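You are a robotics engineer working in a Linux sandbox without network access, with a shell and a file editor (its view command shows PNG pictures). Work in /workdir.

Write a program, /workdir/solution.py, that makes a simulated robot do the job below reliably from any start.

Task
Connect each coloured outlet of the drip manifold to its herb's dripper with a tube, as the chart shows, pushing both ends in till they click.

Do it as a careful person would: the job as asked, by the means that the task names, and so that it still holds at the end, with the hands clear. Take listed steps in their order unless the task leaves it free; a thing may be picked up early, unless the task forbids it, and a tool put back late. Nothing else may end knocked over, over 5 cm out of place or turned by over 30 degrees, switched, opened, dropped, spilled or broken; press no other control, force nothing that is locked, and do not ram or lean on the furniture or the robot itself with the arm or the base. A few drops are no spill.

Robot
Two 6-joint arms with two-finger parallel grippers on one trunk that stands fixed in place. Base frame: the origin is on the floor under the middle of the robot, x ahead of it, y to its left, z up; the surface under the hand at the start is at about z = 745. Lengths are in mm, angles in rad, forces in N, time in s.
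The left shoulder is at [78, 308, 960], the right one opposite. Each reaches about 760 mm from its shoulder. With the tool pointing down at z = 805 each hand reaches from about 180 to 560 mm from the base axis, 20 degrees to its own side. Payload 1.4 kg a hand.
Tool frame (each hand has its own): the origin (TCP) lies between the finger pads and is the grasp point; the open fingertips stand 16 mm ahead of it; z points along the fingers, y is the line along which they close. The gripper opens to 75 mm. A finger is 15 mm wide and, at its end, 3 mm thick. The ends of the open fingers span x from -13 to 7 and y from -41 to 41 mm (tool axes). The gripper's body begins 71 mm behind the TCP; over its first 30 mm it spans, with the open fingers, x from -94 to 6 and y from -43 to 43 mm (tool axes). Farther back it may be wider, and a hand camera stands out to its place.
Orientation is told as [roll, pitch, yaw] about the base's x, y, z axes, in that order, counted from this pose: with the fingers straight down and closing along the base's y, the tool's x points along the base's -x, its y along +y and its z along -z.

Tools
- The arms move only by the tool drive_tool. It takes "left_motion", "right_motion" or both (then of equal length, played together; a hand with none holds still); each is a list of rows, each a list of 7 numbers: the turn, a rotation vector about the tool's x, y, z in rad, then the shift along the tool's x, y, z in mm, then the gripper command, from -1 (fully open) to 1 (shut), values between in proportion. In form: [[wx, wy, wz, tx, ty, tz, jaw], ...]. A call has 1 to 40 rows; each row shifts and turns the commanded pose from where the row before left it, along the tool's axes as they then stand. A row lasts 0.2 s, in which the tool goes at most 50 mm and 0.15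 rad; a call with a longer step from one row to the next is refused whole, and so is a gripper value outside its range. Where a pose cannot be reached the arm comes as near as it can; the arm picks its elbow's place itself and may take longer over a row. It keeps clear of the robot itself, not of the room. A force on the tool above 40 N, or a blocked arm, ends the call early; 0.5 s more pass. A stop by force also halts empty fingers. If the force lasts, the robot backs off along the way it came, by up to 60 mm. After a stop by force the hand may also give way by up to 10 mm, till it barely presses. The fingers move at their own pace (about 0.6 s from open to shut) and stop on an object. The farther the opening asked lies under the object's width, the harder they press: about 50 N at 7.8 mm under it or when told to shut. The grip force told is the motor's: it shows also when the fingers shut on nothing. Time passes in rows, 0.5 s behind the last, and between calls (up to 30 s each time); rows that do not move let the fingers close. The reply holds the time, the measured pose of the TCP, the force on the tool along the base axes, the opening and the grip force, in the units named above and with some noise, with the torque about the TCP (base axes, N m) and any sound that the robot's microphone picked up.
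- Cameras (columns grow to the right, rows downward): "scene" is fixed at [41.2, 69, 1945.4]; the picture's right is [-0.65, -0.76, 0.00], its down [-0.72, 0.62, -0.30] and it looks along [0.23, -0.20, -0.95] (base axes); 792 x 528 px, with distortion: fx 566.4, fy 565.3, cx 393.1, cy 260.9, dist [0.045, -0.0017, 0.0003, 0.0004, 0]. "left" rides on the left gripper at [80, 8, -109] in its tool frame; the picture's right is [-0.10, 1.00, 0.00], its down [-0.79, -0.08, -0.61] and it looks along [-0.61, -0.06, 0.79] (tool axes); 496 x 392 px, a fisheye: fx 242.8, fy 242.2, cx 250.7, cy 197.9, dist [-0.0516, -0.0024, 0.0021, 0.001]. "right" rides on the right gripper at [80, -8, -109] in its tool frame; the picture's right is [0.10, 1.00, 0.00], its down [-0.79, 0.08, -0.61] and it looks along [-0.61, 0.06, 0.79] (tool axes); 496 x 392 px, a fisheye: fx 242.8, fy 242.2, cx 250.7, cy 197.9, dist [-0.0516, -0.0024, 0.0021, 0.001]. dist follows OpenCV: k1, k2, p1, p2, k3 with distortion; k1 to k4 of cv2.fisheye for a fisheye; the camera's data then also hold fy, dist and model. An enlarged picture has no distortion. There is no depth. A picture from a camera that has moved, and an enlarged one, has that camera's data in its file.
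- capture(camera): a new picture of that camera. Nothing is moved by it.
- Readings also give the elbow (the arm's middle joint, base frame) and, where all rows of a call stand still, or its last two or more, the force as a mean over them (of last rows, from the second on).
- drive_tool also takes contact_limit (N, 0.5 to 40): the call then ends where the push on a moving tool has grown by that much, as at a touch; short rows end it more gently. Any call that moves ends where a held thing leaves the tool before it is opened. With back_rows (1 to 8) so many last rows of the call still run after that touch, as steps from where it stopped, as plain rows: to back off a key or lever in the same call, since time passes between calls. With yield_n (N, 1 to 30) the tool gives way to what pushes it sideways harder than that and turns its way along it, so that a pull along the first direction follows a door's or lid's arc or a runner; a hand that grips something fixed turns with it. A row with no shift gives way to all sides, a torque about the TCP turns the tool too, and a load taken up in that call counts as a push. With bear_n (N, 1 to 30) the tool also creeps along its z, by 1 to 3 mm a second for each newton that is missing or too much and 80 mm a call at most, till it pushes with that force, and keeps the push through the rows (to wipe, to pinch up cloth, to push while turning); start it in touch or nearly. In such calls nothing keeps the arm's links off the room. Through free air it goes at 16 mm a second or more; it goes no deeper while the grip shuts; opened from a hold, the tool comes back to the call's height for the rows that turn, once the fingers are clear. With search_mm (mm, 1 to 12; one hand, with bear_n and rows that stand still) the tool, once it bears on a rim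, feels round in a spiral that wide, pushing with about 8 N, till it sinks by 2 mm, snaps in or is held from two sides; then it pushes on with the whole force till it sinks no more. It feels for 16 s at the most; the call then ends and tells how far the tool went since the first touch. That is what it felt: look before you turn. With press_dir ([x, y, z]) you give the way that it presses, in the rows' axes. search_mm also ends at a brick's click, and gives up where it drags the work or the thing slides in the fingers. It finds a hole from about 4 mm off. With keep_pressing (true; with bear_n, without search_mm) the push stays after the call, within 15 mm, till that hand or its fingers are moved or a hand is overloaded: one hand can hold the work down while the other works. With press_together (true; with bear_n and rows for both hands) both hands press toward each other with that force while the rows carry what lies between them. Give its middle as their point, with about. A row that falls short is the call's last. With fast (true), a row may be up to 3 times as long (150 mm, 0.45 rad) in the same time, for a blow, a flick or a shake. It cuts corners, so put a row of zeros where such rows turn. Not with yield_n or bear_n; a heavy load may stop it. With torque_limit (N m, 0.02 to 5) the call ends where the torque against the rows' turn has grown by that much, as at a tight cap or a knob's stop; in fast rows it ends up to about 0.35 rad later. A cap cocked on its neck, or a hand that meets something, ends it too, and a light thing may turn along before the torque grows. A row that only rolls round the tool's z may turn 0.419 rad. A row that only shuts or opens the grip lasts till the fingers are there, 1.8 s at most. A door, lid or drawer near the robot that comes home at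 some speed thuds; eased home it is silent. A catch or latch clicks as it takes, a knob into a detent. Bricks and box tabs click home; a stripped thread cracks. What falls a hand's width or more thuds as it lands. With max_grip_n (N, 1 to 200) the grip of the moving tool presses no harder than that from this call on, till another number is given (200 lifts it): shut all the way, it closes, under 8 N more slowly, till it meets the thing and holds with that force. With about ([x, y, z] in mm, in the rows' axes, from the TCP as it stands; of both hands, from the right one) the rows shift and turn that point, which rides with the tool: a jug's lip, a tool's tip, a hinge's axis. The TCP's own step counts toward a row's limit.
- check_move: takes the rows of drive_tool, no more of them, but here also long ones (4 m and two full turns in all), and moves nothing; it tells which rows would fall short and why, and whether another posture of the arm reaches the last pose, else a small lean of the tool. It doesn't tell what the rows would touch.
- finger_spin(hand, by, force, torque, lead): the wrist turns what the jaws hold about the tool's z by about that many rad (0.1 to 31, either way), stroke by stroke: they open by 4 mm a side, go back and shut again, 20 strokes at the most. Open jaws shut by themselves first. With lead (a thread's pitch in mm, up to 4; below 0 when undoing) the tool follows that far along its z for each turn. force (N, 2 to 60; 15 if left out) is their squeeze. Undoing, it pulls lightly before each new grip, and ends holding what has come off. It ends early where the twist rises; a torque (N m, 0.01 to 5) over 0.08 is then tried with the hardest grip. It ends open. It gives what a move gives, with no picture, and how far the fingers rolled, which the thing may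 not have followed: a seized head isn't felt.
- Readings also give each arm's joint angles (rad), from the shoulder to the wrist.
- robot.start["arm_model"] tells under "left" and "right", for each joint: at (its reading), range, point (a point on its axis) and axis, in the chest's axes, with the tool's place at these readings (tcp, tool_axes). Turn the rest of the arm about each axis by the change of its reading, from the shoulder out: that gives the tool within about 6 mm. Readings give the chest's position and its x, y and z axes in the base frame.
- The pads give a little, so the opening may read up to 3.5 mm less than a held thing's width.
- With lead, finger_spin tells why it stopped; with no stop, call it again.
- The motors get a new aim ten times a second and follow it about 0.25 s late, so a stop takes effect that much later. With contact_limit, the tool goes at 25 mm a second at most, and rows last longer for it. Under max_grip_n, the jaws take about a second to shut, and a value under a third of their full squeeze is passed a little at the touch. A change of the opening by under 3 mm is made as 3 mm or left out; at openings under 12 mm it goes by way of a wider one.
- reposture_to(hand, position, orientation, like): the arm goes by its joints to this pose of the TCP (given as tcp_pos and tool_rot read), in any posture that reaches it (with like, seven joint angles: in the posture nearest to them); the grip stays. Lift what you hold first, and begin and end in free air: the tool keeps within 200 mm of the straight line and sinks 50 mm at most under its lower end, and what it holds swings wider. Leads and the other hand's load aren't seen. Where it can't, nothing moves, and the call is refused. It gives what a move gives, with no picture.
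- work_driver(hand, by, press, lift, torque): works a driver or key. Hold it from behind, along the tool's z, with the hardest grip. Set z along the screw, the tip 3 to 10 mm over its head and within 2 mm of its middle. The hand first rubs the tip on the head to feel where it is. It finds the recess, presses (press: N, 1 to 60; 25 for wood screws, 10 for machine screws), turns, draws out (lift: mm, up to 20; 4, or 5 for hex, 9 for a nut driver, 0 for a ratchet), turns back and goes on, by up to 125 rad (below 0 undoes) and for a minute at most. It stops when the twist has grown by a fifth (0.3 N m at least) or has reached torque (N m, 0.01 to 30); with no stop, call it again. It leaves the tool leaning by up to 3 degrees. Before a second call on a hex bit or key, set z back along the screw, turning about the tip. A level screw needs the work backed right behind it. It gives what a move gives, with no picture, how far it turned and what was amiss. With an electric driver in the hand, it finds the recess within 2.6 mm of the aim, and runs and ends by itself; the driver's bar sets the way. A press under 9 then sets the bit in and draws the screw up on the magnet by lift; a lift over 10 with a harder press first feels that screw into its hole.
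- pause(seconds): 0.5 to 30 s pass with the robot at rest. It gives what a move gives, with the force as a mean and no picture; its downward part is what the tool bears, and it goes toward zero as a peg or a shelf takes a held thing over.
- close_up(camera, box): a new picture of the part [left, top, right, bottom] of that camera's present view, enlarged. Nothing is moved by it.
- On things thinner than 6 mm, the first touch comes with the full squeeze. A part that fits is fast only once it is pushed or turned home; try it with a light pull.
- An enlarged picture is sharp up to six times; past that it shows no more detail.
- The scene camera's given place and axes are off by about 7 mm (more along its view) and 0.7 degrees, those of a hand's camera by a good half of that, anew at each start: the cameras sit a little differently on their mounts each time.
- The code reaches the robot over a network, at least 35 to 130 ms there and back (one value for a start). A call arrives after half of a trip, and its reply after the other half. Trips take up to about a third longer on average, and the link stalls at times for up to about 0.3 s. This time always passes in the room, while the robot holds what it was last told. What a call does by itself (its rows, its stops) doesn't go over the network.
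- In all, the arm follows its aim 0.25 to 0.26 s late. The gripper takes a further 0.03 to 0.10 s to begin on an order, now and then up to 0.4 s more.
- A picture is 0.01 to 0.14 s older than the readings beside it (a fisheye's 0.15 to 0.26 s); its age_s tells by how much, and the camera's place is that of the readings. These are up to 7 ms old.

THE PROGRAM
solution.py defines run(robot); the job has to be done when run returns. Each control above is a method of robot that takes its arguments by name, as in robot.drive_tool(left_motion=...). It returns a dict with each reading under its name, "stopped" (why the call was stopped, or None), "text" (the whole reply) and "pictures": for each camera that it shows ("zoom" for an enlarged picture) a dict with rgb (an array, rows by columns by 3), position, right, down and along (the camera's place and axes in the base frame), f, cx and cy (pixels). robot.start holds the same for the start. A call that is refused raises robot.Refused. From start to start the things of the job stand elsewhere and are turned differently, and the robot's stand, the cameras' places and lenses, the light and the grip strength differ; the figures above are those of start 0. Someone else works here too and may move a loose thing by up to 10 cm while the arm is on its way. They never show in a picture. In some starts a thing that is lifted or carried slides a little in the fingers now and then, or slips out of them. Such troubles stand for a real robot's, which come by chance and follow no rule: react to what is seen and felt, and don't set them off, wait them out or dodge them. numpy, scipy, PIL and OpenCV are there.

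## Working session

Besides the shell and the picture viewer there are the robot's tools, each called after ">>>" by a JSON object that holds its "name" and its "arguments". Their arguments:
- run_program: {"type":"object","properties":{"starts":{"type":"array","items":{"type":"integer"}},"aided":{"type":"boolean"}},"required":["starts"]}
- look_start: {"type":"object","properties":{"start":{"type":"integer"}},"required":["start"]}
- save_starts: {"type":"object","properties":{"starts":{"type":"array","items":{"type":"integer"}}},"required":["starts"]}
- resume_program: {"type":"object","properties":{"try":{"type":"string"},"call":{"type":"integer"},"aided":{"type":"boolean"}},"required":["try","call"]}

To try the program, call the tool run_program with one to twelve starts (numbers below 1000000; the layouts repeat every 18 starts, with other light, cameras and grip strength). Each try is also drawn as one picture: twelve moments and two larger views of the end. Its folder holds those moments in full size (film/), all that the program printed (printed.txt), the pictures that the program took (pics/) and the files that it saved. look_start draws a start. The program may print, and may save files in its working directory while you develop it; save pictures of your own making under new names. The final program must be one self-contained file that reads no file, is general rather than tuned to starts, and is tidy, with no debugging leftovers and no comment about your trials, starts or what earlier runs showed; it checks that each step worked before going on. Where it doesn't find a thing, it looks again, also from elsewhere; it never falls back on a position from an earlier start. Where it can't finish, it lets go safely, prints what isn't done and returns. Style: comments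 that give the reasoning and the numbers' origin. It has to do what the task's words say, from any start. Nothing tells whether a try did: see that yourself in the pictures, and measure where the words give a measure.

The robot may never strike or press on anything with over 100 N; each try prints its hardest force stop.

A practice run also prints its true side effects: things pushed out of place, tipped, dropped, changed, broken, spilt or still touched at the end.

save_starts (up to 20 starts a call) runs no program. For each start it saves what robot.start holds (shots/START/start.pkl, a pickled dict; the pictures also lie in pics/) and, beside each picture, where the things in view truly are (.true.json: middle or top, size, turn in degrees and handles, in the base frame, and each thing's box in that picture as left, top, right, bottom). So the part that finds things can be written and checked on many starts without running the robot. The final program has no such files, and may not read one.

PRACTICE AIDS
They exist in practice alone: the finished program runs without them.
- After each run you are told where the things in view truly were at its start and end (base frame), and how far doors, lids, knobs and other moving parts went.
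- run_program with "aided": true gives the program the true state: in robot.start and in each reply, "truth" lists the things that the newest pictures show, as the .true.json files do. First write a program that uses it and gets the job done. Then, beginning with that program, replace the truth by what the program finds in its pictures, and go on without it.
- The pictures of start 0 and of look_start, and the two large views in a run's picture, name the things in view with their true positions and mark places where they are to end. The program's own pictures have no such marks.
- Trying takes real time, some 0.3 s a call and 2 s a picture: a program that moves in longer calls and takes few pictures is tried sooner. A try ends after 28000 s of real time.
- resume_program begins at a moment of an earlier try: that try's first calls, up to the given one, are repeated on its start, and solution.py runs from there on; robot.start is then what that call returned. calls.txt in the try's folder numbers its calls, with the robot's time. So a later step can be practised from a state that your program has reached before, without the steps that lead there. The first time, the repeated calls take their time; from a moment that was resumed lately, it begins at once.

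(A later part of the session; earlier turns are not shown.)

```bash
cd /workdir; cat src/a_geom.py src/b_cam.py src/c_fit.py src/d_rig.py
```

```text
import functools
import itertools
import re
from collections import namedtuple

import cv2
import numpy as np
from PIL import Image, ImageDraw, ImageFont
from scipy.optimize import linear_sum_assignment
from scipy.spatial.transform import Rotation

EX, EY, UP = np.eye(3)
DEG = np.pi / 180
HANDS = ('left', 'right')


# ---------------------------------------------------------------- geometry

def unit(v):
    v = np.asarray(v, float)
    return v / (np.linalg.norm(v, axis=-1, keepdims=True) + 1e-12)


def norm(v):
    return float(np.linalg.norm(v))


def cross(a, b):
    """Cross product of two plain vectors (numpy's own is slow for these)."""
    return np.array([a[1] * b[2] - a[2] * b[1], a[2] * b[0] - a[0] * b[2], a[0] * b[1] - a[1] * b[0]])


def rot(v):
    """Rotation matrix of a rotation vector."""
    angle = norm(v)
    x, y, z = np.asarray(v, float) / (angle + 1e-15)
    k = np.array([[0, -z, y], [z, 0, -x], [-y, x, 0]])
    return np.eye(3) + np.sin(angle) * k + (1 - np.cos(angle)) * k @ k


def rotvec(R):
    return Rotation.from_matrix(R).as_rotvec()


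def angle_between(a, b):
    return float(np.arctan2(norm(cross(a, b)), np.dot(a, b)))


def turn_onto(a, b):
    """The least rotation that takes direction a to direction b."""
    return rot(unit(cross(a, b)) * angle_between(a, b))


def heading(azimuth):
    return np.array([np.cos(azimuth), np.sin(azimuth), 0.])


def azimuth_of(v):
    return float(np.arctan2(v[1], v[0]))


def wrap(angle):
    return (angle + np.pi) % (2 * np.pi) - np.pi


def tool_axes(yaw, lean=0.):
    """Tool pointing down with its camera behind the heading yaw; lean swings the fingertips toward that heading."""
    return rot(UP * yaw) @ rot(-EY * lean) @ np.diag([-1., 1., -1.])


def lean_of(R):
    return float(np.arctan2(-R[2, 0], -R[2, 2]))


# ---------------------------------------------------------------- arm kinematics

JOINTS = [0, 1, 3, 4, 5, 6]                  # the third of the seven readings is a joint that this arm lacks
WRIST = np.array([-44., 0., -166.5])         # where the last two axes meet, in tool axes (from arm_model)
SHOULDER_OUT, UPPER_ARM, FOREARM, FOREARM_RISE, WRIST_LINK = 20., 264., 245., 60., 73.7   # from arm_model


class Kinematics:
    """One arm: base turn, three parallel pitch joints, wrist swing and wrist roll."""

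    def __init__(self, start, hand):
        model = start['arm_model'][hand]
        self.base = np.array(start['chest position']) + [*model['point'][0][:2], model['point'][1][2]]
        self.side = -np.sign(model['axis'][0][2])          # the two arms are mirror images
        self.low, self.high = np.array(model['range'])[JOINTS].T

    def chain(self, q):
        """TCP, tool axes, and a point on each joint's axis with that axis."""
        out = heading(-self.side * q[0])
        across = cross(UP, out)
        link = lambda a: np.sin(a) * out + np.cos(a) * UP
        shoulder = self.base + SHOULDER_OUT * out
        elbow = shoulder + UPPER_ARM * link(q[1])
        pitch = elbow + FOREARM * link(q[1] + q[2]) + FOREARM_RISE * link(q[1] + q[2] - np.pi / 2)
        last, swing = link(q[1] + q[2] + q[3]), link(q[1] + q[2] + q[3] - np.pi / 2)
        wrist = pitch + WRIST_LINK * last
        z = rot(swing * self.side * (q[4] - np.pi / 2)) @ last
        x = rot(-z * self.side * q[5]) @ -swing
        R = np.stack([x, cross(z, x), z], 1)
        points = np.array([self.base, shoulder, elbow, pitch, wrist, wrist])
        axes = np.array([-self.side * UP, across, across, across, self.side * swing, -self.side * z])
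        return wrist - R @ WRIST, R, points, axes

    def pose(self, q):
        return self.chain(q)[:2]

    def joints(self, p, R):
        """Joint angles for a tool pose, elbow up; None if it is too far away."""
        wrist = p + R @ WRIST - self.base
        azimuth = azimuth_of(wrist)
        out = heading(azimuth)
        x, z = R[:, 0], R[:, 2]
        total = np.arctan2(z @ out, z[2]) % (2 * np.pi)
        last = np.sin(total) * out + np.cos(total) * UP
        swing = -np.cos(total) * out + np.sin(total) * UP
        pitch = wrist - WRIST_LINK * last - SHOULDER_OUT * out
        reach, fore = norm(pitch), np.hypot(FOREARM, FOREARM_RISE)
        bend = (reach ** 2 - UPPER_ARM ** 2 - fore ** 2) / (2 * UPPER_ARM * fore)
        if abs(bend) >= 1:
            return None
        bend = np.arccos(bend)
        shoulder = np.arctan2(pitch @ out, pitch[2]) - np.arctan2(fore * np.sin(bend), UPPER_ARM + fore * np.cos(bend))
        elbow = bend + np.arctan2(FOREARM_RISE, FOREARM)
        return np.array([-self.side * azimuth, shoulder, elbow, total - shoulder - elbow,
                         np.pi / 2 + self.side * np.arctan2(cross(last, z) @ swing, last @ z),
                         -self.side * np.arctan2(cross(-swing, x) @ z, -swing @ x)])

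    def margin(self, q):
        """How far (rad) the nearest joint stays from its limit; a nearly straight elbow counts as a limit."""
        return float(min(np.min(q - self.low), np.min(self.high - q), q[2] - 0.5))


# ---------------------------------------------------------------- pictures

class View:
    """A picture with its camera's place, axes and lens."""

    def __init__(self, picture):
        self.rgb = np.ascontiguousarray(picture['rgb'])
        self.position = np.array(picture['position'], float)
        u, _, vt = np.linalg.svd(np.stack([picture[k] for k in ('right', 'down', 'along')], 1))
        self.axes = u @ vt
        self.focal = np.array([picture['f'], picture.get('fy', picture['f'])], float)
        self.centre = np.array([picture['cx'], picture['cy']], float)
        self.dist = np.array(picture['dist'], float) if 'dist' in picture else None
        self.fisheye = picture.get('model') == 'fisheye'
        self.size = np.array(self.rgb.shape[1::-1])
        self.soft = cv2.GaussianBlur(self.rgb.astype(np.float32), (0, 0), 0.7)

    def project(self, points):
        local = (np.asarray(points, float) - self.position) @ self.axes
        xy, z, d = local[..., :2], local[..., 2:], self.dist
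        if self.fisheye:
            r = np.linalg.norm(xy, axis=-1, keepdims=True) + 1e-9
            t = np.minimum(np.arctan2(r, z), 1.6)
            xy = xy / r * t * (1 + t ** 2 * (d[0] + t ** 2 * (d[1] + t ** 2 * (d[2] + t ** 2 * d[3]))))
        else:
            xy = xy / np.maximum(z, 1.)
            if d is not None:
                r2 = np.minimum((xy ** 2).sum(-1, keepdims=True), 2.)
                xy = xy * (1 + r2 * (d[0] + r2 * d[1]) + 2 * (xy @ d[[3, 2]])[..., None]) + r2 * d[[3, 2]]
        return xy * self.focal + self.centre

    def rays(self, pixels):
        xy = (np.atleast_2d(pixels) - self.centre) / self.focal
        if self.dist is not None:
            undo = cv2.fisheye.undistortPoints if self.fisheye else cv2.undistortPoints
            xy = undo(xy[:, None], np.eye(3), self.dist).reshape(-1, 2)
        return unit(np.c_[xy, np.ones(len(xy))] @ self.axes.T)

    def on_level(self, pixels, z):
        """Where the rays of these pixels meet the level plane at height z."""
        rays = self.rays(pixels)
        return self.position + rays * (z - self.position[2]) / np.minimum(rays[:, 2:], -1e-3)

    def shows(self, points, border=3):
        """Which points fall inside the picture; a fisheye is black beyond about 63 degrees off its axis."""
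        pixels = self.project(points)
        ahead = unit(np.asarray(points, float) - self.position) @ self.axes[:, 2] > np.cos(61 * DEG)
        return ahead & np.all((pixels >= border) & (pixels <= self.size - 1 - border), -1)

    def pixels_per_mm(self, point):
        return self.focal[0] / norm(point - self.position)

    def box_around(self, points, border):
        """A square part of the picture that holds the points with border mm to spare."""
        points = np.atleast_2d(points)
        pixels = self.project(points)
        half = np.ptp(pixels, axis=0).max() / 2 + border * self.pixels_per_mm(points.mean(0))
        half = np.clip(half, self.size[0] / 14, self.size[1] / 2 - 1)      # past six times, zoom shows nothing more
        middle = np.clip((pixels.min(0) + pixels.max(0)) / 2, half, self.size - half)
        return [int(x) for x in (*(middle - half), *(middle + half))]

    def sample(self, pixels, image=None):
        grid = np.asarray(pixels, np.float32)
        flat = grid if grid.ndim == 3 else grid.reshape(-1, 1, 2)
        out = cv2.remap(self.soft if image is None else image, flat, None, cv2.INTER_LINEAR,
                        borderMode=cv2.BORDER_REPLICATE)
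        return out.reshape(grid.shape[:-1] + out.shape[2:])

    def flatten(self, corner, right, down, columns, rows, image=None):
        """A plane seen square-on: right and down are the steps in mm from one pixel to the next."""
        i, j = np.meshgrid(np.arange(columns), np.arange(rows))
        return self.sample(self.project(corner + i[..., None] * right + j[..., None] * down), image)


# ---------------------------------------------------------------- fitting known shapes to edges

class Pose:
    """A rigid placement: world = R @ own + t."""

    def __init__(self, t, R=np.eye(3)):
        self.t, self.R = np.array(t, float), np.array(R, float)

    def __call__(self, points):
        return np.asarray(points, float) @ self.R.T + self.t

    def __matmul__(self, other):
        return Pose(self(other.t), self.R @ other.R)

    def inverse(self):
        return Pose(-self.R.T @ self.t, self.R.T)

    def nudged(self, step, pivot):
        """Shifted by step[:3] and turned by step[3:] about the pivot."""
        Q = rot(step[3:])
        return Pose(pivot + Q @ (self.t - pivot) + step[:3], Q @ self.R)

    @property
    def z(self):
        return self.R[:, 2]


def raised(pose, by):
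    return Pose(pose.t + UP * by, pose.R)


def pixel_rates(view, points, pivot):
    """Pixels moved by each point for each of the six parts of a nudge: shape (points, 2, 6)."""
    pixels = view.project(points)
    moves = [e + 0 * points for e in np.eye(3)] + [np.cross(e, points - pivot) for e in np.eye(3)]
    sizes = [1e-2] * 3 + [1e-4] * 3
    return np.stack([(view.project(points + s * m) - pixels) / s for s, m in zip(sizes, moves)], -1)


def edge_normals(view, points, tangents):
    pixels = view.project(points)
    along = unit(view.project(points + 0.05 * tangents) - pixels)
    return pixels, np.stack([along[:, 1], -along[:, 0]], 1)


def find_edges(view, pixels, normals, reach, gate=None):
    """The best colour step along each normal within reach: its offset in pixels and a weight from 0 to 1."""
    step = 0.5 if reach < 4 else 1.
    d = np.arange(-np.ceil(reach / step) - 4, np.ceil(reach / step) + 5) * step
    line = pixels[:, None] + d[None, :, None] * normals[:, None]
    side = np.stack([-normals[:, 1], normals[:, 0]], 1)[:, None]
    colours = (view.sample(line - side) + view.sample(line) + view.sample(line + side)) / 3
    before, after = colours[:, 3:-5], colours[:, 5:-3]
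    contrast = np.linalg.norm(after - before, axis=2) / step / (np.linalg.norm(after + before, axis=2) / 2 + 40)
    d = d[4:-4]
    score = np.sqrt(contrast) * np.exp(-0.5 * (d / reach) ** 2)
    if gate is not None:
        score = score * gate(colours[:, :-8], colours[:, 8:])
    score[:, 1:-1] *= (contrast[:, 1:-1] >= contrast[:, :-2]) & (contrast[:, 1:-1] > contrast[:, 2:])
    i, k = score[:, 1:-1].argmax(1) + 1, np.arange(len(pixels))
    a, b, c = contrast[k, i - 1], contrast[k, i], contrast[k, i + 1]
    offset = d[i] + step * np.clip(0.5 * (a - c) / (a - 2 * b + c - 1e-9), -0.5, 0.5)
    return offset, np.clip((score[k, i] - 0.12) / 0.15, 0, 1)


def fit_edges(views, outline, pose, pivot, firmness, reaches, anchor=None):
    """Nudges pose till the shape's edges lie on the pictures' edges.

    outline(view, pose) gives groups of points, tangents, weights and a colour gate; firmness is the 6 x 6
    information with which the pose is tied to anchor. Returns the pose, the share of edge points that fit, and the information gained.
    """
    anchor = anchor or pose
    for reach in reaches:
        rates, offsets, weights, full = [], [], [], 1e-9
        for view in views:
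            for points, tangents, weight, gate in outline(view, pose):
                seen = view.shows(points) & (weight > 0)
                if seen.any():
                    pixels, normals = edge_normals(view, points[seen], tangents[seen])
                    offset, strength = find_edges(view, pixels, normals, reach, gate)
                    rates.append(np.einsum('ni,nij->nj', normals, pixel_rates(view, points[seen], pivot)))
                    offsets.append(offset)
                    weights.append(strength * weight[seen])
                    full += weight[seen].sum()
        if not rates:
            return pose, 0., np.zeros((6, 6))
        rates, offsets, weights = (np.concatenate(x) for x in (rates, offsets, weights))
        back = anchor @ pose.inverse()
        pull = firmness @ np.r_[back(pivot) - pivot, rotvec(back.R)]
        step = np.zeros(6)
        for scale in np.maximum(reach / np.array([1, 2, 3, 4]), 0.5):
            trust = weights / (1 + ((offsets - rates @ step) / scale) ** 2) ** 1.5
            gained = (rates.T * trust) @ rates
            step = np.linalg.solve(firmness + gained, pull + (rates.T * trust) @ offsets)
        pose = pose.nudged(step, pivot)
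    close = np.abs(offsets - rates @ step) < max(0.8, reach / 2.5)
    return pose, float((weights * close).sum() / full), gained


def spread(shift, turn):
    """Information of a pose that is known to shift (mm) and turn (degrees), each one number or three."""
    return np.diag(1 / np.r_[np.ones(3) * shift, np.ones(3) * np.multiply(turn, DEG)] ** 2)


# ---------------------------------------------------------------- manifold and planter

# Sizes of the parts, measured in pictures from the hand cameras. The rig's own frame has its origin on the table
# under the middle outlet and x toward the planter.
TABLE = 745.
COUNT = 7
OUTLET_PITCH, OUTLET_TOP = 56., 52.
DRIPPER_PITCH, DRIPPER_TOP, DRIPPER_BACK = 74., 100., 105.
SOCKET_SIZES = [(12.1, 13.8)] * COUNT + [(11.2, 16.2)] * COUNT      # radius and height
SOCKETS = np.array([[0, OUTLET_PITCH * (3 - i), OUTLET_TOP] for i in range(COUNT)] +
                   [[DRIPPER_BACK, DRIPPER_PITCH * (3 - i), DRIPPER_TOP] for i in range(COUNT)])


def socket_edges(eye, index, n):
    """Points and tangents on the visible edges of an upright socket, all in the rig's frame, and their weights."""
    top, (radius, height) = SOCKETS[index], SOCKET_SIZES[index]
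    toward = eye - top
    facing = azimuth_of(toward)
    graze = np.arccos(min(1., radius / np.hypot(toward[0], toward[1])))
    angles = np.r_[(np.arange(n) + 0.5) * 2 * np.pi / n - np.pi, np.linspace(-0.85, 0.85, n // 3) * graze]
    drop = np.r_[np.zeros(n), np.full(n // 3, height)]
    weight = np.r_[np.where(np.abs(angles[:n]) < graze, 0.6, 1.), np.full(n // 3, float(graze > 0.5))]
    sides = max(1, n // 10)
    angles = np.r_[angles, [graze] * sides, [-graze] * sides]
    drop = np.r_[drop, np.tile((np.arange(sides) + 0.5) / sides * height, 2)]
    weight = np.r_[weight, np.full(2 * sides, float(graze > 0.8))]
    out = np.stack([np.cos(facing + angles), np.sin(facing + angles), 0 * angles], 1)
    tangents = np.cross(UP, out)
    tangents[-2 * sides:] = UP
    return top + radius * out - drop[:, None] * UP, tangents, weight


def rig_outline(which, hidden=None):
    def outline(view, pose):
        eye = pose.inverse()(view.position)
        parts = [socket_edges(eye, i, int(np.clip(20 * view.pixels_per_mm(pose(SOCKETS[i])), 12, 70)))
                 for i in which]
        points, tangents, weights = (np.concatenate(x) for x in zip(*parts))
        points = pose(points)
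        return [(points, tangents @ pose.R.T, weights * ~hidden(view, points) if hidden else weights, None)]
    return outline


def socket_matches(view, slopes, pose, index, reach):
    """Shifts in the picture, up to reach pixels, at which a socket's outline lies on edges, with their merits."""
    points, tangents, weights = socket_edges(pose.inverse()(view.position), index, 24)
    pixels, normals = edge_normals(view, pose(points), tangents @ pose.R.T)
    size = 2 * reach + 1
    total = np.zeros((size, size), np.float32)
    for pixel, normal, weight in zip(pixels, normals, weights):
        direction = int(round(azimuth_of(normal) / np.pi * len(slopes))) % len(slopes)
        total += weight * cv2.getRectSubPix(slopes[direction], (size, size), tuple(map(float, pixel)))
    total /= weights.sum()
    rows, columns = np.nonzero((total >= cv2.dilate(total, np.ones((5, 5)))) & (total > 0.3))
    best = np.argsort(-total[rows, columns])[:6]
    return [(np.array([columns[k] - reach, rows[k] - reach], float), float(total[rows[k], columns[k]])) for k in best]


def edge_slopes(view):
    """For eight directions, how clearly each pixel lies on an edge across that direction (0 to 1)."""
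    image = np.log(view.soft + 25)
    dx, dy = cv2.Sobel(image, cv2.CV_32F, 1, 0) / 8, cv2.Sobel(image, cv2.CV_32F, 0, 1) / 8
    whole = np.sqrt((dx ** 2 + dy ** 2).sum(2)) + 1e-6
    slopes = []
    for angle in np.arange(8) * np.pi / 8:
        part = np.linalg.norm(float(np.cos(angle)) * dx + float(np.sin(angle)) * dy, axis=2)
        slopes.append(cv2.GaussianBlur((part / whole) ** 4 * whole / (whole + 0.04), (0, 0), 0.7))
    return slopes


def locate_rig(view, guess, shift, turn, hidden=None):
    """The rig's pose in a hand camera's picture, from a guess good to shift (mm) and turn (degrees about the camera).

    The sockets are matched one after the other, each match narrowing where the next may lie; the best chains are
    kept. Returns the pose, the matched sockets and the information gained, or None with fewer than four matches.
    """
    tops = guess(SOCKETS)
    usable = view.shows(tops, 0) & (unit(view.position - tops) @ guess.z > 0.15)
    if hidden:
        usable &= ~hidden(view, tops)
    rates = pixel_rates(view, tops, view.position)
    slopes = edge_slopes(view)
    prior = np.linalg.inv(spread(shift, turn))
    chains = [(0., np.zeros(6), prior, [])]
    for i in sorted(np.flatnonzero(usable), key=lambda i: norm(tops[i] - view.position)):
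        J = rates[i]
        reach = int(np.clip(2.8 * np.sqrt(np.diag(J @ prior @ J.T).max()) + 2, 4, 60))
        matches = socket_matches(view, slopes, guess, i, reach)
        grown = list(chains)
        for merit, mean, cover, used in chains:
            doubt = J @ cover @ J.T + np.eye(2) * (0.8 + 0.04 * norm(J @ mean)) ** 2
            inverse = np.linalg.inv(doubt)
            gain = cover @ J.T @ inverse
            for offset, quality in matches:
                miss = offset - J @ mean
                worth = 22 * (quality - 0.25) - 0.5 * miss @ inverse @ miss - 0.5 * np.log(np.linalg.det(doubt))
                if worth > -2:
                    grown.append((merit + worth, mean + gain @ miss, cover - gain @ J @ cover, used + [i]))
        chains = sorted(grown, key=lambda chain: -chain[0])[:40]
    _, mean, _, used = chains[0]
    if len(used) < 4:
        return None
    pose, _, gained = fit_edges([view], rig_outline(used, hidden), guess.nudged(mean, view.position), view.position,
                                spread(shift, turn), (3, 2, 1.5), guess)
    return pose, used, gained


def shifted(image, dx, dy):
    return cv2.warpAffine(image, np.float32([[1, 0, dx], [0, 1, dy]]), image.shape[1::-1],
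                          flags=cv2.INTER_LINEAR | cv2.WARP_INVERSE_MAP)


def search_rig(view):
    """The rig's pose from an overview, as two rows of seven evenly spaced discs, and how clear they are."""
    corner, cell = np.array([100., -700., TABLE]), 2.

    def discs(height):
        plan = view.flatten(corner + UP * height, cell * EX, cell * EY, 300, 700)
        plan = cv2.GaussianBlur(np.log(plan + 12), (0, 0), 1.5)
        ring = lambda mm, n: np.stack([shifted(plan, *(mm / cell * heading(a))[:2]) for a in np.arange(n) * 2 * np.pi / n])
        face, around = ring(6.6, 8), ring(21, 12)
        colour = face.mean(0)
        steps = np.linalg.norm(around - colour, axis=3) * (0.3 + 0.7 * (around.max(3) < colour.max(2) + 0.1))
        rough = np.linalg.norm(face - colour, axis=3).mean(0)
        return np.sqrt(np.clip(np.sort(steps, axis=0)[2:8].mean(0) - 1.5 * rough, 0, None))

    def row(likeness, pitch, yaw):
        at = lambda k: shifted(likeness, *(k * pitch / cell * heading(yaw + np.pi / 2))[:2])
        return np.mean([at(k) for k in range(-3, 4)], 0) - 0.5 * np.mean([at(k + 0.5) for k in range(-4, 4)], 0)

    outlets, drippers, best = discs(OUTLET_TOP), discs(DRIPPER_TOP), (-np.inf, None)
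    for yaw in np.arange(-12, 13) * DEG:
        behind = cv2.dilate(row(drippers, DRIPPER_PITCH, yaw), np.ones((5, 5), np.uint8))
        total = row(outlets, OUTLET_PITCH, yaw) + shifted(behind, *(DRIPPER_BACK / cell * heading(yaw))[:2])
        j, i = np.unravel_index(total.argmax(), total.shape)
        if total[j, i] > best[0]:
            best = float(total[j, i]), Pose(corner + cell * np.array([i, j, 0]), rot(UP * yaw))
    return best[1], best[0]
```

```bash
cd /workdir; cat src/e_conn.py src/f_arm.py
```

```text
# ---------------------------------------------------------------- tube connectors

# A connector's own frame has its origin in the middle of the teal body's front face and z along the spigot.
BODY_RADIUS, BODY_STRAIGHT, BODY_LENGTH, TAIL_RADIUS = 6.85, 22.7, 30.7, 4.1
SPIGOT_RADIUS, SPIGOT_LENGTH, TIP_RADIUS = 2.15, 10., 1.3
TIP, TAIL = np.array([[0, 0, SPIGOT_LENGTH], [0, 0, -BODY_LENGTH]])


def tealness(rgb):
    """0 to 1. Green and blue are about equal and red is well under them; leaves and the outlets fail one or both."""
    r, g, b = rgb[..., 0], rgb[..., 1], rgb[..., 2]
    return np.clip(((np.minimum(g, b) - r - 0.7 * np.abs(g - b)) / (np.maximum(g, b) + 12) - 0.06) / 0.22, 0, 1)


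def coolness(rgb):
    """0 to 1, for teal that mirrors warm surroundings too: a hue from 140 to 205 degrees with some saturation."""
    r, g, b = rgb[..., 0], rgb[..., 1], rgb[..., 2]
    lead = np.minimum(1.3 * (b - r) - 0.3 * (g - r), 2. * (g - r) - (b - r))
    return np.clip((np.minimum(2 * lead, np.maximum(g, b) - r) / (np.maximum(g, b) + 12) - 0.03) / 0.14, 0, 1)


def teal_inside(inner, outer):
    """Gate for the body's edge. Its rim may be just greener than the table, and nearly black between the fingers."""
    green = lambda rgb: (rgb[..., 1] - rgb[..., 0]) / (rgb.max(-1) + 12)
    greener = np.clip((green(inner) - green(outer) - 0.05) / 0.15, 0, 1) * (green(inner) > -0.02)
    shaded = dark_inside(inner, outer) * np.clip((70 - inner.max(-1)) / 25, 0, 1)
    return np.max([np.clip(coolness(inner) / 0.6, 0, 1), 0.8 * greener, 0.8 * shaded], 0) * (1 - 0.9 * tealness(outer))


def dark_inside(inner, outer):
    return np.clip((outer.max(-1) / (inner.max(-1) + 8) - 1.1) / 0.4, 0, 1)


def spigot_inside(inner, outer):
    """Gate for the spigot's edge. It is dark grey, but in full light still lighter than the soil."""
    grey = (np.ptp(inner, axis=-1) < 0.2 * inner.max(-1)) & (inner.max(-1) < 130)
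    return np.maximum(dark_inside(inner, outer), 0.7 * grey * (outer.max(-1) < 130))


def is_faceted(back):
    """The body's middle is a prism, a little wider than its round ends and of varying width."""
    return (back > 3.2) & (back < 19.8)


def silhouette(eye, face, axis):
    """Points on the outline of the teal body with their outward normals; face and axis may be stacks of guesses.

    Also gives how far behind the face each point lies.
    """
    face, axis = face[..., None, :], axis[..., None, :]
    ray = unit(face - 12 * axis - eye)
    side = unit(np.cross(ray, axis))
    ahead = np.cross(side, ray)
    slant = (ahead * axis).sum(-1, keepdims=True)
    taper = np.arctan2(BODY_RADIUS - TAIL_RADIUS, BODY_LENGTH - BODY_STRAIGHT)
    cone = np.arccos(np.clip(-np.sin(taper) / slant, -1, 1))
    squash = np.sqrt(np.maximum(1 - slant ** 2, 0.02))
    arc = lambda round_ring: np.arctan2(np.sin(round_ring) * squash, np.cos(round_ring))
    tail = np.arctan2(np.sin(cone), np.cos(cone) * squash)
    along = lambda values: np.reshape(values, (-1, 1)) + 0 * slant
    share = np.linspace(0.15, 0.85, 4)
    parts = [(arc(along(np.linspace(5, 80, 8) * DEG)), along(np.zeros(8))),
             (along(np.full(10, np.pi / 2)), along(np.linspace(1, BODY_STRAIGHT - 1, 10))),
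             (cone + 0 * along(share), along(BODY_STRAIGHT + share * (BODY_LENGTH - BODY_STRAIGHT))),
             (arc(tail + (np.pi - tail) * along([0.1, 0.25])), along([BODY_LENGTH] * 2))]
    angle, back = (np.concatenate(x + x, -2) for x in zip(*parts))
    angle = angle * np.repeat([1., -1.], angle.shape[-2] // 2)[:, None]
    normals = np.cos(angle) * ahead + np.sin(angle) * side
    radius = np.interp(back, [BODY_STRAIGHT, BODY_LENGTH], [BODY_RADIUS, TAIL_RADIUS]) + 0.35 * is_faceted(back)
    radial = unit(normals - (normals * axis).sum(-1, keepdims=True) * axis)
    return face - back * axis + radius * radial, normals, back[..., 0]


def connector_outline(hidden=None, with_tip=True):
    def outline(view, pose):
        points, normals, back = silhouette(view.position, pose.t, pose.z)
        ray = unit(pose.t - view.position)
        grazing = -0.4 < ray @ pose.z < 0      # the face then mirrors its surroundings
        weights = np.where(is_faceted(back), 0.3, np.where(grazing & (back == 0), 0.5, 1.))
        if hidden:
            weights = weights * ~hidden(view, points + normals)
        side = unit(cross(ray, pose.z))
        ahead = cross(side, ray)
        clear = BODY_RADIUS * max(0., ray @ pose.z) / (ahead @ pose.z) + 1      # the body hides the spigot's root
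        along = np.r_[np.tile([5.5, 6.5, 7.5], 2), [SPIGOT_LENGTH] * 3]
        out = np.array([side] * 3 + [-side] * 3 + [ahead] * 3)
        end = TIP_RADIUS * unit(ahead - (ahead @ pose.z) * pose.z) + np.outer([-0.4, 0, 0.4], side)
        spigot = pose.t + along[:, None] * pose.z + np.vstack([SPIGOT_RADIUS * out[:6], end])
        angles = np.linspace(-55, 55, 8)[:, None] * DEG
        rim = np.sin(angles) * side + np.cos(angles) * unit((ray @ pose.z) * pose.z - ray)      # the face's near rim
        return [(points, np.cross(ray, normals), weights, teal_inside),
                (spigot, np.cross(ray, out), 1. * (along > clear) * (with_tip | (along < SPIGOT_LENGTH)), spigot_inside),
                (pose.t + BODY_RADIUS * rim, np.cross(pose.z, rim), np.full(8, 0.6 * (ray @ pose.z < 0)), None)]
    return outline


def turned_rightly(view, connector):
    """From -1 to 1. Tipped toward the camera or away, the outline is the same; but only then does the dark spigot
    cover a part of the teal."""
    toward = unit(view.position - connector.t) @ connector.z
    point = connector([0, 0, 0.5 * BODY_RADIUS * abs(toward) / np.sqrt(1.001 - toward ** 2)])
    return float(np.clip(toward / 0.3, -1, 1) * (1 - 2 * tealness(view.sample(view.project(point)))))


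def tip_fits(view, connector):
    """From 0 to 1: the dark spigot ends where it should. Its length tells the tilt better than the body does."""
    ray = unit(connector.t - view.position)
    ahead = unit(connector.z - (connector.z @ ray) * ray)
    return float(dark_inside(*view.sample(view.project(connector(TIP) + np.outer([-1., 2.], ahead)))))


def teal_match(view, teal, face, axis, margin, hidden=None):
    """For stacks of guesses: how teal the picture is just inside the outline and not just outside (at best 1)."""
    points, normals, _ = silhouette(view.position, face, axis)
    step = view.sample(view.project(points - margin * normals), teal) - view.sample(view.project(points + margin * normals), teal)
    weight = ~hidden(view, points + normals) if hidden else np.ones(step.shape)
    return (step * weight).sum(-1) / np.maximum(weight.sum(-1), 20)


def placed(face, axis):
    return Pose(face, turn_onto(-UP, axis) @ np.diag([-1., 1., -1.]))


def middle_of(connector):
    return connector([0, 0, -BODY_LENGTH / 2])


def tilt_of(connector):
    return angle_between(connector.z, -UP)


def resting_height(axis):
    """Height of the front face's middle over the table for a connector that leans on its spigot or lies flat."""
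    down = np.clip(-axis[..., 2], 0, 1)
    level = np.sqrt(1 - down ** 2)
    return np.maximum(BODY_RADIUS * level, SPIGOT_LENGTH * down + TIP_RADIUS * level)


def tube_behind(view, face, axis):
    """How much darker the picture is where the tube should leave than beyond the spigot's tip (-1 to 1)."""
    side = unit(np.cross(face - view.position, axis))

    def darkest(distances):
        line = face[..., None, :] + distances[:, None] * axis[..., None, :]
        strip = [view.sample(view.project(line + k * side[..., None, :])).max(-1) for k in (-2, 0, 2)]
        return np.min(strip, 0).mean(-1)

    behind, beyond = darkest(np.linspace(-52, -38, 4)), darkest(np.linspace(15, 24, 4))
    return (beyond - behind) / (beyond + behind + 10)


def teal_spots(view):
    """Pixels in the middle of teal patches about as big as a connector near the table; larger patches are split."""
    count, labels, stats, _ = cv2.connectedComponentsWithStats((tealness(view.soft) > 0.3).astype(np.uint8))
    spots = []
    for k in np.flatnonzero(stats[1:, cv2.CC_STAT_AREA] >= 6) + 1:
        pixels = np.argwhere(labels == k)[:, ::-1].astype(float)
        point = view.on_level(pixels.mean(0), TABLE + 10)[0]
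        if not (0 < point[0] < 900 and abs(point[1]) < 900):
            continue
        size = len(pixels) / view.pixels_per_mm(point) ** 2 / (2 * BODY_RADIUS * BODY_LENGTH)
        if 0.15 < size < 6:
            spots.append(pixels.mean(0))
        if 1.4 < size < 6:
            for direction in np.linalg.svd(pixels - pixels.mean(0), full_matrices=False)[2]:
                half = (pixels - pixels.mean(0)) @ direction > 0
                spots += [pixels[half].mean(0), pixels[~half].mean(0)]
    return spots


def directions(tilts, step):
    return np.array([np.sin(t) * heading(a) - np.cos(t) * UP for t in tilts for a in np.arange(0, 360, step) * DEG])


def cover_of(view, faces, axes, hidden=None):
    """For stacks of guesses: how well each explains the teal and the dark tube behind it (at best about 1)."""
    scale = view.pixels_per_mm(faces[0])
    teal = cv2.GaussianBlur(np.maximum(tealness(view.soft), 0.7 * coolness(view.soft)), (0, 0), max(0.5, 0.8 * scale))
    return teal_match(view, teal, faces, axes, max(2., 1.3 / scale), hidden) + 0.3 * tube_behind(view, faces, axes)


def best_cover(view, middles, axes):
    faces = middles + 0.47 * BODY_LENGTH * axes
    merit = cover_of(view, faces, axes)
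    best = merit.argmax()
    return placed(faces[best], axes[best]), float(merit[best])


def overlap(view, a, b):
    """The share of the smaller of two connectors' outlines that lies within the other's."""
    hulls = [cv2.convexHull(view.project(silhouette(view.position, c.t, c.z)[0]).astype(np.float32)) for c in (a, b)]
    return cv2.intersectConvexConvex(*hulls)[0] / (min(map(cv2.contourArea, hulls)) + 1e-6)


def connector_on_table(view, spot, tilts=range(20, 91, 10)):
    """The connector at a teal patch, given that it lies on the table or leans on it with its spigot."""
    axes = directions(np.array(tilts) * DEG, 10)
    heights = TABLE + resting_height(axes) - 0.47 * BODY_LENGTH * axes[:, 2]
    return best_cover(view, view.on_level(np.tile(spot, (len(axes), 1)), heights[:, None]), axes)


def connectors_aloft(view, spot):
    """Guesses at several distances for a connector that rests on something else or hangs on its tube."""
    axes = directions(np.arange(0, 136, 15) * DEG, 15)
    lowest = view.on_level(spot, TABLE + 10)[0]
    guesses = [best_cover(view, np.tile(lowest + share * (view.position - lowest), (len(axes), 1)), axes)
               for share in np.arange(0, 0.6, 0.1)]
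    return [guess for guess, _ in sorted(guesses, key=lambda guess: -guess[1])[:3]]


def is_on_table(connector):
    return abs(connector.t[2] - TABLE - resting_height(connector.z)) < 6 and connector.z[2] < 0.2


def lowered(view, connector):
    """From afar, its size tells a connector's distance to some percent only; near the table, that tells it better."""
    excess, ray = connector.t[2] - TABLE - resting_height(connector.z), connector.t - view.position
    return Pose(connector.t - ray * excess / ray[2], connector.R) if excess < 12 else connector


def refine_resting(view, connector, hidden, aloft=False):
    """Edge fit of a connector outside the hand. A picture tells its distance poorly, so on the table the height of
    its resting point is kept near: the tip's if it leans on that, else the middle's."""
    leaning = connector.z[2] < -0.15
    pivot = connector(TIP) if leaning else middle_of(connector)
    level = unit(cross(UP, connector.z))
    firmness = spread([8, 8, 1.5], 20)
    firmness[3:, 3:] += np.outer(level, level) / ((15 if leaning else 4) * DEG) ** 2
    reaches = np.maximum(np.array([4., 3., 2., 1.2, 0.7, 0.5]) * view.pixels_per_mm(pivot), 1.5)
    return fit_edges([view], connector_outline(hidden), connector, pivot, spread(20, 25) if aloft else firmness, reaches)[:2]


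def fits_in(view, hidden, guesses=()):
    """Edge fits, each with its merit, of these guesses and of all teal patches in an enlarged picture."""
    def fit(guess, aloft):
        found, quality = refine_resting(view, guess, hidden, aloft)
        cover = cover_of(view, found.t[None], found.z[None], hidden)[0]
        likely = 0.05 * (tilt_of(found) > 80 * DEG) - 0.1 * aloft
        return found, (quality + cover) / 2 + likely + 0.1 * turned_rightly(view, found) + 0.15 * (tip_fits(view, found) - 1)

    fits = [fit(guess, not is_on_table(guess)) for guess in guesses]
    for spot in teal_spots(view):
        fits += [fit(connector_on_table(view, spot, tilts)[0], False) for tilts in ([90], [50, 60, 70], [20, 30, 40])]
        if max(merit for _, merit in fits[-3:]) < 0.6:
            fits += [fit(guess, True) for guess in connectors_aloft(view, spot)]
    return fits


def distinct(view, fits, known=()):
    """The best of these fits that cover neither one another nor the known connectors."""
    found = []
    for connector, _ in sorted(fits, key=lambda fit: -fit[1]):
        if all(overlap(view, connector, other) < 0.4 for other in [*known, *found]):
            found.append(connector)
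    return found


PINCH = np.array([-1., 0., 8.])      # middle of the pads' hold in tool axes: a lightly held connector turns about it
OVERHANG = 16.                       # from there to the connector's face, so that the face clears the fingertips


def held_as(slant, overhang=OVERHANG):
    """A held connector in tool axes; slant is the angle from the tool's z to the spigot, toward the camera."""
    axis = np.array([np.sin(slant), 0, np.cos(slant)])
    return placed(PINCH + overhang * axis, axis)


def slant_of(held):
    return float(np.arctan2(held.z[0], held.z[2]))


def overhang_of(held):
    return float((held.t - PINCH) @ held.z)


def offset_of(held):
    """How far the connector's axis passes by the middle of the pads, on the side of the fingertips."""
    return float((held.t - PINCH) @ cross(held.z, EY))


def search_held(view, tool, hidden):
    """For each range of slants, the way of sitting between the pads in which the connector covers the teal best."""
    slant, overhang, aside = (x.ravel() for x in np.meshgrid(np.arange(0, 130, 6) * DEG, np.arange(6, 25, 2.), [-3, 0, 3]))
    axes = np.c_[np.sin(slant), 0 * slant, np.cos(slant)]
    faces = PINCH + overhang[:, None] * axes + aside[:, None] * np.cross(EY, axes)
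    teal = cv2.GaussianBlur(coolness(view.soft), (0, 0), 0.8 * view.pixels_per_mm(tool.t))
    merit = teal_match(view, teal, tool(faces), axes @ tool.R.T, 1.5, hidden)
    best = [(merit - (np.abs(slant / DEG - middle) > 10)).argmax() for middle in range(10, 120, 18)]
    return [placed(faces[i], axes[i]) for i in best]


def refine_held(view, tool, guesses, hidden, with_tip):
    """Edge fit of the connector between the pads, from several guesses of which the first is the likeliest.

    Returns it in tool axes, with its fit.
    """
    axes = np.kron(np.eye(2), tool.R)
    firmness = axes @ spread([2.5, 1., 2.5], [1.5, 12, 1.5]) @ axes.T      # the pads leave it free in their plane only
    reaches = np.array([2.5, 1.5, 0.8, 0.5, 0.35]) * view.pixels_per_mm(tool.t)
    outline = connector_outline(hidden, with_tip)
    fits = [fit_edges([view], outline, tool @ guess, tool(PINCH), firmness, reaches)[:2] for guess in guesses]
    surprise = lambda c: angle_between(c.z, tool.R @ guesses[0].z) / 4
    best, quality = max(fits, key=lambda fit: fit[1] + 0.1 * turned_rightly(view, fit[0]) - surprise(fit[0]))
    return tool.inverse() @ best, quality


# ---------------------------------------------------------------- calibration

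class Calibration:
    """Kalman filter for where the rig stands and for what each arm's readings miss.

    The readings come from the motors, so each joint has an unknown offset, the shoulder sags with reach, and the
    camera sits a little off its mount. Every picture of the rig tells the camera's true pose and so improves these.
    """
    PER_ARM = 13

    def __init__(self, rig):
        self.state = np.r_[rig.t, azimuth_of(rig.R[:, 0]), np.zeros(2 * self.PER_ARM)]
        # Doubts as the data sheet gives them: scene camera about 20 mm at the table, tool 2 to 6 degrees over six
        # joints, camera mount 4 mm and 0.4 degrees.
        arm = np.r_[[1.6 * DEG] * 6, [3.5] * 3, [0.4 * DEG] * 3, 0.15 * DEG]
        self.cover = np.diag(np.r_[15, 15, 1, 1.5 * DEG, arm, arm] ** 2)

    def own(self, hand):
        first = 4 + self.PER_ARM * HANDS.index(hand)
        return np.arange(first, first + self.PER_ARM)

    def rig(self, state=None):
        state = self.state if state is None else state
        return Pose(state[:3], rot(UP * state[3]))

    def offsets(self, hand, q, state=None):
        own = (self.state if state is None else state)[self.own(hand)]
        reach = UPPER_ARM * np.sin(q[1]) + FOREARM * np.sin(q[1] + q[2])
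        return own[:6] + np.eye(6)[1] * (own[12] + 0.1 * DEG) * (reach - 300) / 100

    def camera(self, arm, q, state=None):
        own = (self.state if state is None else state)[self.own(arm.hand)]
        tool = Pose(*arm.kin.pose(q + self.offsets(arm.hand, q, state)))
        return tool @ arm.mount.nudged(own[6:12], arm.mount.t)

    def mismatch(self, arm, q, seen, state):
        """The nudge about the camera that takes its modelled pose in the rig's frame to the seen one."""
        model = self.rig(state).inverse() @ self.camera(arm, q, state)
        return np.r_[seen.t - model.t, rotvec(seen.R @ model.R.T)]

    def rates(self, arm, q, seen, state):
        now, rates = self.mismatch(arm, q, seen, state), np.zeros((6, len(state)))
        for i in np.r_[0:4, self.own(arm.hand)]:
            rates[:, i] = (now - self.mismatch(arm, q, seen, state + 1e-4 * np.eye(len(state))[i])) / 1e-4
        return now, rates

    def doubt(self, arm):
        """How far off (mm, degrees) the camera's present pose relative to the rig may be."""
        _, rates = self.rates(arm, arm.q, self.rig().inverse() @ self.camera(arm, arm.q), self.state)
        variance = np.diag(rates @ self.cover @ rates.T)
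        return np.sqrt(variance[:3].max()) + 1.5, np.sqrt(variance[3:].max()) / DEG + 0.4

    def learn(self, arm, seen, information):
        """Takes in one sighting of the camera's pose in the rig's frame; an implausible one is refused."""
        # Play in the gears leaves about 1 mm and 0.25 degrees that no offset explains.
        noise = np.linalg.inv(spread(1., 0.25)) + np.linalg.inv(information + spread(30, 10))
        state = self.state
        for _ in range(3):
            miss, rates = self.rates(arm, arm.q, seen, state)
            miss = miss + rates @ (state - self.state)
            weight = np.linalg.inv(rates @ self.cover @ rates.T + noise)
            gain = self.cover @ rates.T @ weight
            state = self.state + gain @ miss
        if miss @ weight @ miss > 40:
            return False
        self.state, self.cover = state, self.cover - gain @ rates @ self.cover
        return True


# ---------------------------------------------------------------- moving an arm

# Both measured from command against reading: how far friction holds a joint behind its command, and the torque
# (N mm) that a joint gives for each radian by which the command leads it.
FRICTION_LAG = np.array([0.1, 0.25, 0.22, 0.18, 0.2, 0.14]) * DEG
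STIFFNESS = np.array([80., 80., 80., 12., 10., 10.]) * 1000
JAW_OPEN, JAW_SHUT = -1., 1.
PARKED = np.array([-1.45, -0.25, 1.75, 1.45, np.pi / 2, 0.])      # folded, hand high, turned out to its own side
FINGER_FRONT, FINGER_TIP = 5., 16.5          # the fingers' side toward the camera (x) and their ends (z)


class Trouble(Exception):
    """A step did not work; the caller decides whether to try again."""


def jaw_for(opening):
    return 1 - 2 * opening / 75


def finger_thickness(z):
    return np.interp(z, [-55, -42, -10, 16], [27, 24, 10, 3])


class Arm:
    """One arm and its camera. Poses given to it and told by it are true ones, by the calibration."""

    def __init__(self, robot, hand):
        self.robot, self.hand, self.kin = robot, hand, Kinematics(robot.start, hand)
        self.calibration, self.jaw, self.droop, self.clicks, self.pops = None, JAW_OPEN, np.zeros(6), 0, 0
        self.take_readings(robot.start)
        self.aim, self.aim_known = self.read, True
        self.lens = View(robot.start['pictures'][hand])
        self.mount = self.read.inverse() @ Pose(self.lens.position, self.lens.axes)

    def take_readings(self, reply):
        tool = Rotation.from_euler('xyz', reply[self.hand + '_tool_rot']).as_matrix() @ tool_axes(0.)
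        self.read = Pose(reply[self.hand + '_tcp_pos'], tool)
        q = self.kin.joints(self.read.t, self.read.R)
        self.q = np.array(reply[self.hand + '_joint angles'])[JOINTS] if q is None else q
        self.width, self.force = reply[self.hand + '_gripper_width'], np.array(reply[self.hand + '_wrist_force'])
        self.clicks += any(sound in str(reply.get('heard', '')) for sound in ('snap', 'click'))
        self.pops += 'pop' in str(reply.get('heard', ''))

    @property
    def pose(self):
        return Pose(*self.kin.pose(self.q + self.calibration.offsets(self.hand, self.q)))

    def joints_for(self, pose):
        """The readings at which the tool truly has this pose, or None."""
        q = self.kin.joints(pose.t, pose.R)
        return None if q is None else q - self.calibration.offsets(self.hand, q)

    def margin(self, pose):
        q = self.joints_for(pose)
        return -1. if q is None else self.kin.margin(q)

    def bracing(self, q, force, at):
        """How far each joint's command has to lead so that the point at (tool axes) pushes with this force.

        The wrist is several times softer than the shoulder, so a command that merely lies deeper would push askew.
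        """
        tcp, R, points, axes = self.kin.chain(q)
        return (axes * np.cross(tcp + R @ at - points, force)).sum(1) / STIFFNESS

    def give(self, direction, at):
        """How many mm the point at gives way for each newton in this direction."""
        return float(self.bracing(self.q, direction, at) ** 2 @ STIFFNESS)

    def rows(self, path):
        steps = [a.inverse() @ b for a, b in zip([self.aim] + path, path)]
        return [[float(x) for x in (*rotvec(s.R), *s.t, self.jaw)] for s in steps]

    def drive(self, path, **options):
        """Runs through these commanded poses, or raises Trouble if the arm is stopped or falls short.

        The rows are steps, so the robot's commanded pose has to be kept track of. After a stop it goes on from where
        the tool is; after falling short, it does so in position or in turn, whichever was missed.
        """
        for first in range(0, len(path), 40):
            part = path[first:first + 40]
            try:
                reply = self.robot.drive_tool(**{self.hand + '_motion': self.rows(part)}, **options)
            except self.robot.Refused as refusal:
                raise Trouble(f'a move was refused: {refusal}')
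            self.take_readings(reply)
            self.aim, short = part[-1], re.search(r'short by ([\d.]+) mm', reply['text'])
            if reply['stopped'] or (short and float(short[1]) > 0):
                self.aim, self.aim_known = self.read, False
                raise Trouble(reply['stopped'] or 'the arm fell short')
            if short:
                self.aim, self.aim_known = Pose(self.aim.t, self.read.R), False

    def path_through(self, stations, speed):
        """Commanded poses, at most speed mm apart, with the joints turning evenly from one station to the next."""
        first, path = self.kin.joints(self.aim.t, self.aim.R), []
        first = self.q if first is None else first
        for last in stations:
            at = lambda s: Pose(*self.kin.pose(first + s * (last - first)))
            probe = [at(s) for s in np.linspace(0, 1, 9)]
            steps = [a.inverse() @ b for a, b in zip(probe, probe[1:])]
            count = int(8.4 * max(max(norm(s.t) / speed, norm(rotvec(s.R)) / 0.14) for s in steps)) + 1
            path += [at(s) for s in np.arange(1, count + 1) / count]
            first = last
        return path + path[-1:]      # the last row lets the arm come to rest

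    def move(self, *poses, speed=45., force=None, at=None, free=True):
        """Goes through these poses to the last, where it pushes with force, if that is given.

        Each joint is led by its friction lag. After a move through free air, what it still missed corrects the droop;
        only in part, since every move also has a random error of about 0.8 mm.
        """
        targets = [self.joints_for(pose) for pose in poses]
        if targets[-1] is None or self.kin.margin(targets[-1]) < -0.08:
            raise Trouble('a pose is out of reach')
        targets = [q for q in targets if q is not None]
        way = targets[-1] - ([self.q] + targets)[-2]
        lead = np.sign(way) * FRICTION_LAG * (np.abs(way) > 0.06 * DEG)
        if force is not None:
            lead = lead + self.bracing(targets[-1], force, at)
        self.drive(self.path_through([self.within_limits(q) for q in targets[:-1] + [targets[-1] + lead]], speed))
        if free and force is None and self.aim_known:
            self.droop = np.clip(self.droop + 0.4 * (targets[-1] - self.q), -1.5 * DEG, 1.5 * DEG)
        elif free and force is None:
            self.aim, self.aim_known = Pose(*self.kin.pose(self.q + lead + self.droop)), True

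    def stir(self, pose, forces, at):
        """Stays in this pose, in touch with something, while the point at pushes with one force after the other."""
        q = self.joints_for(pose)
        self.drive(self.path_through([self.within_limits(q + self.bracing(q, force, at)) for force in forces], 8.))

    def within_limits(self, q):
        return np.clip(q + self.droop, self.kin.low + 0.005, self.kin.high - 0.005)

    def settle(self, pose, within, speed=20.):
        for _ in range(3):
            self.move(pose, speed=speed)
            if norm(self.pose.t - pose.t) < within:
                break

    def grip(self, jaw, **options):
        self.jaw = jaw
        self.drive([self.aim], **options)

    def true_view(self, picture):
        view = View(picture)
        told = Pose(*self.kin.pose(self.q)) @ self.mount
        true = self.calibration.camera(self, self.q) @ told.inverse() @ Pose(view.position, view.axes)
        view.position, view.axes = true.t, true.R
        return view

    def look(self):
        return self.true_view(self.robot.capture(camera=self.hand)['pictures'][self.hand])

    def look_closely(self, points, border):
        """An enlarged picture of these points with border mm around them."""
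        camera = self.calibration.camera(self, self.q)
        self.lens.position, self.lens.axes = camera.t, camera.R
        box = self.lens.box_around(points, border)
        return self.true_view(self.robot.close_up(camera=self.hand, box=box)['pictures']['zoom'])

    def sight_rig(self, view):
        """Finds the rig in this picture and learns from it. Returns the rig's pose in the picture's frame, or None."""
        found = locate_rig(view, self.calibration.rig(), *self.calibration.doubt(self), hidden=self.hides())
        if found is None:
            return None
        rig, _, information = found
        seen = rig.inverse() @ Pose(view.position, view.axes)
        if not self.calibration.learn(self, seen, information):
            return None
        camera = self.calibration.camera(self, self.q)
        view.position, view.axes = camera.t, camera.R
        return camera @ seen.inverse()

    def hides(self):
        """A test of which points this hand's own fingers or body hide from its camera."""
        to_tool, half = self.pose.inverse(), self.width / 2

        def hidden(view, points):
            eye = to_tool(view.position)
            rays = to_tool(points) - eye
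            share = (FINGER_FRONT - eye[0]) / np.minimum(rays[..., 0], -1e-6)      # where a ray passes the fingers
            y, z = np.abs(eye[1] + share * rays[..., 1]), eye[2] + share * rays[..., 2]
            return (z < -55) | ((z < FINGER_TIP) & (y > half - 0.5) & (y < half + finger_thickness(z)))
        return hidden
```

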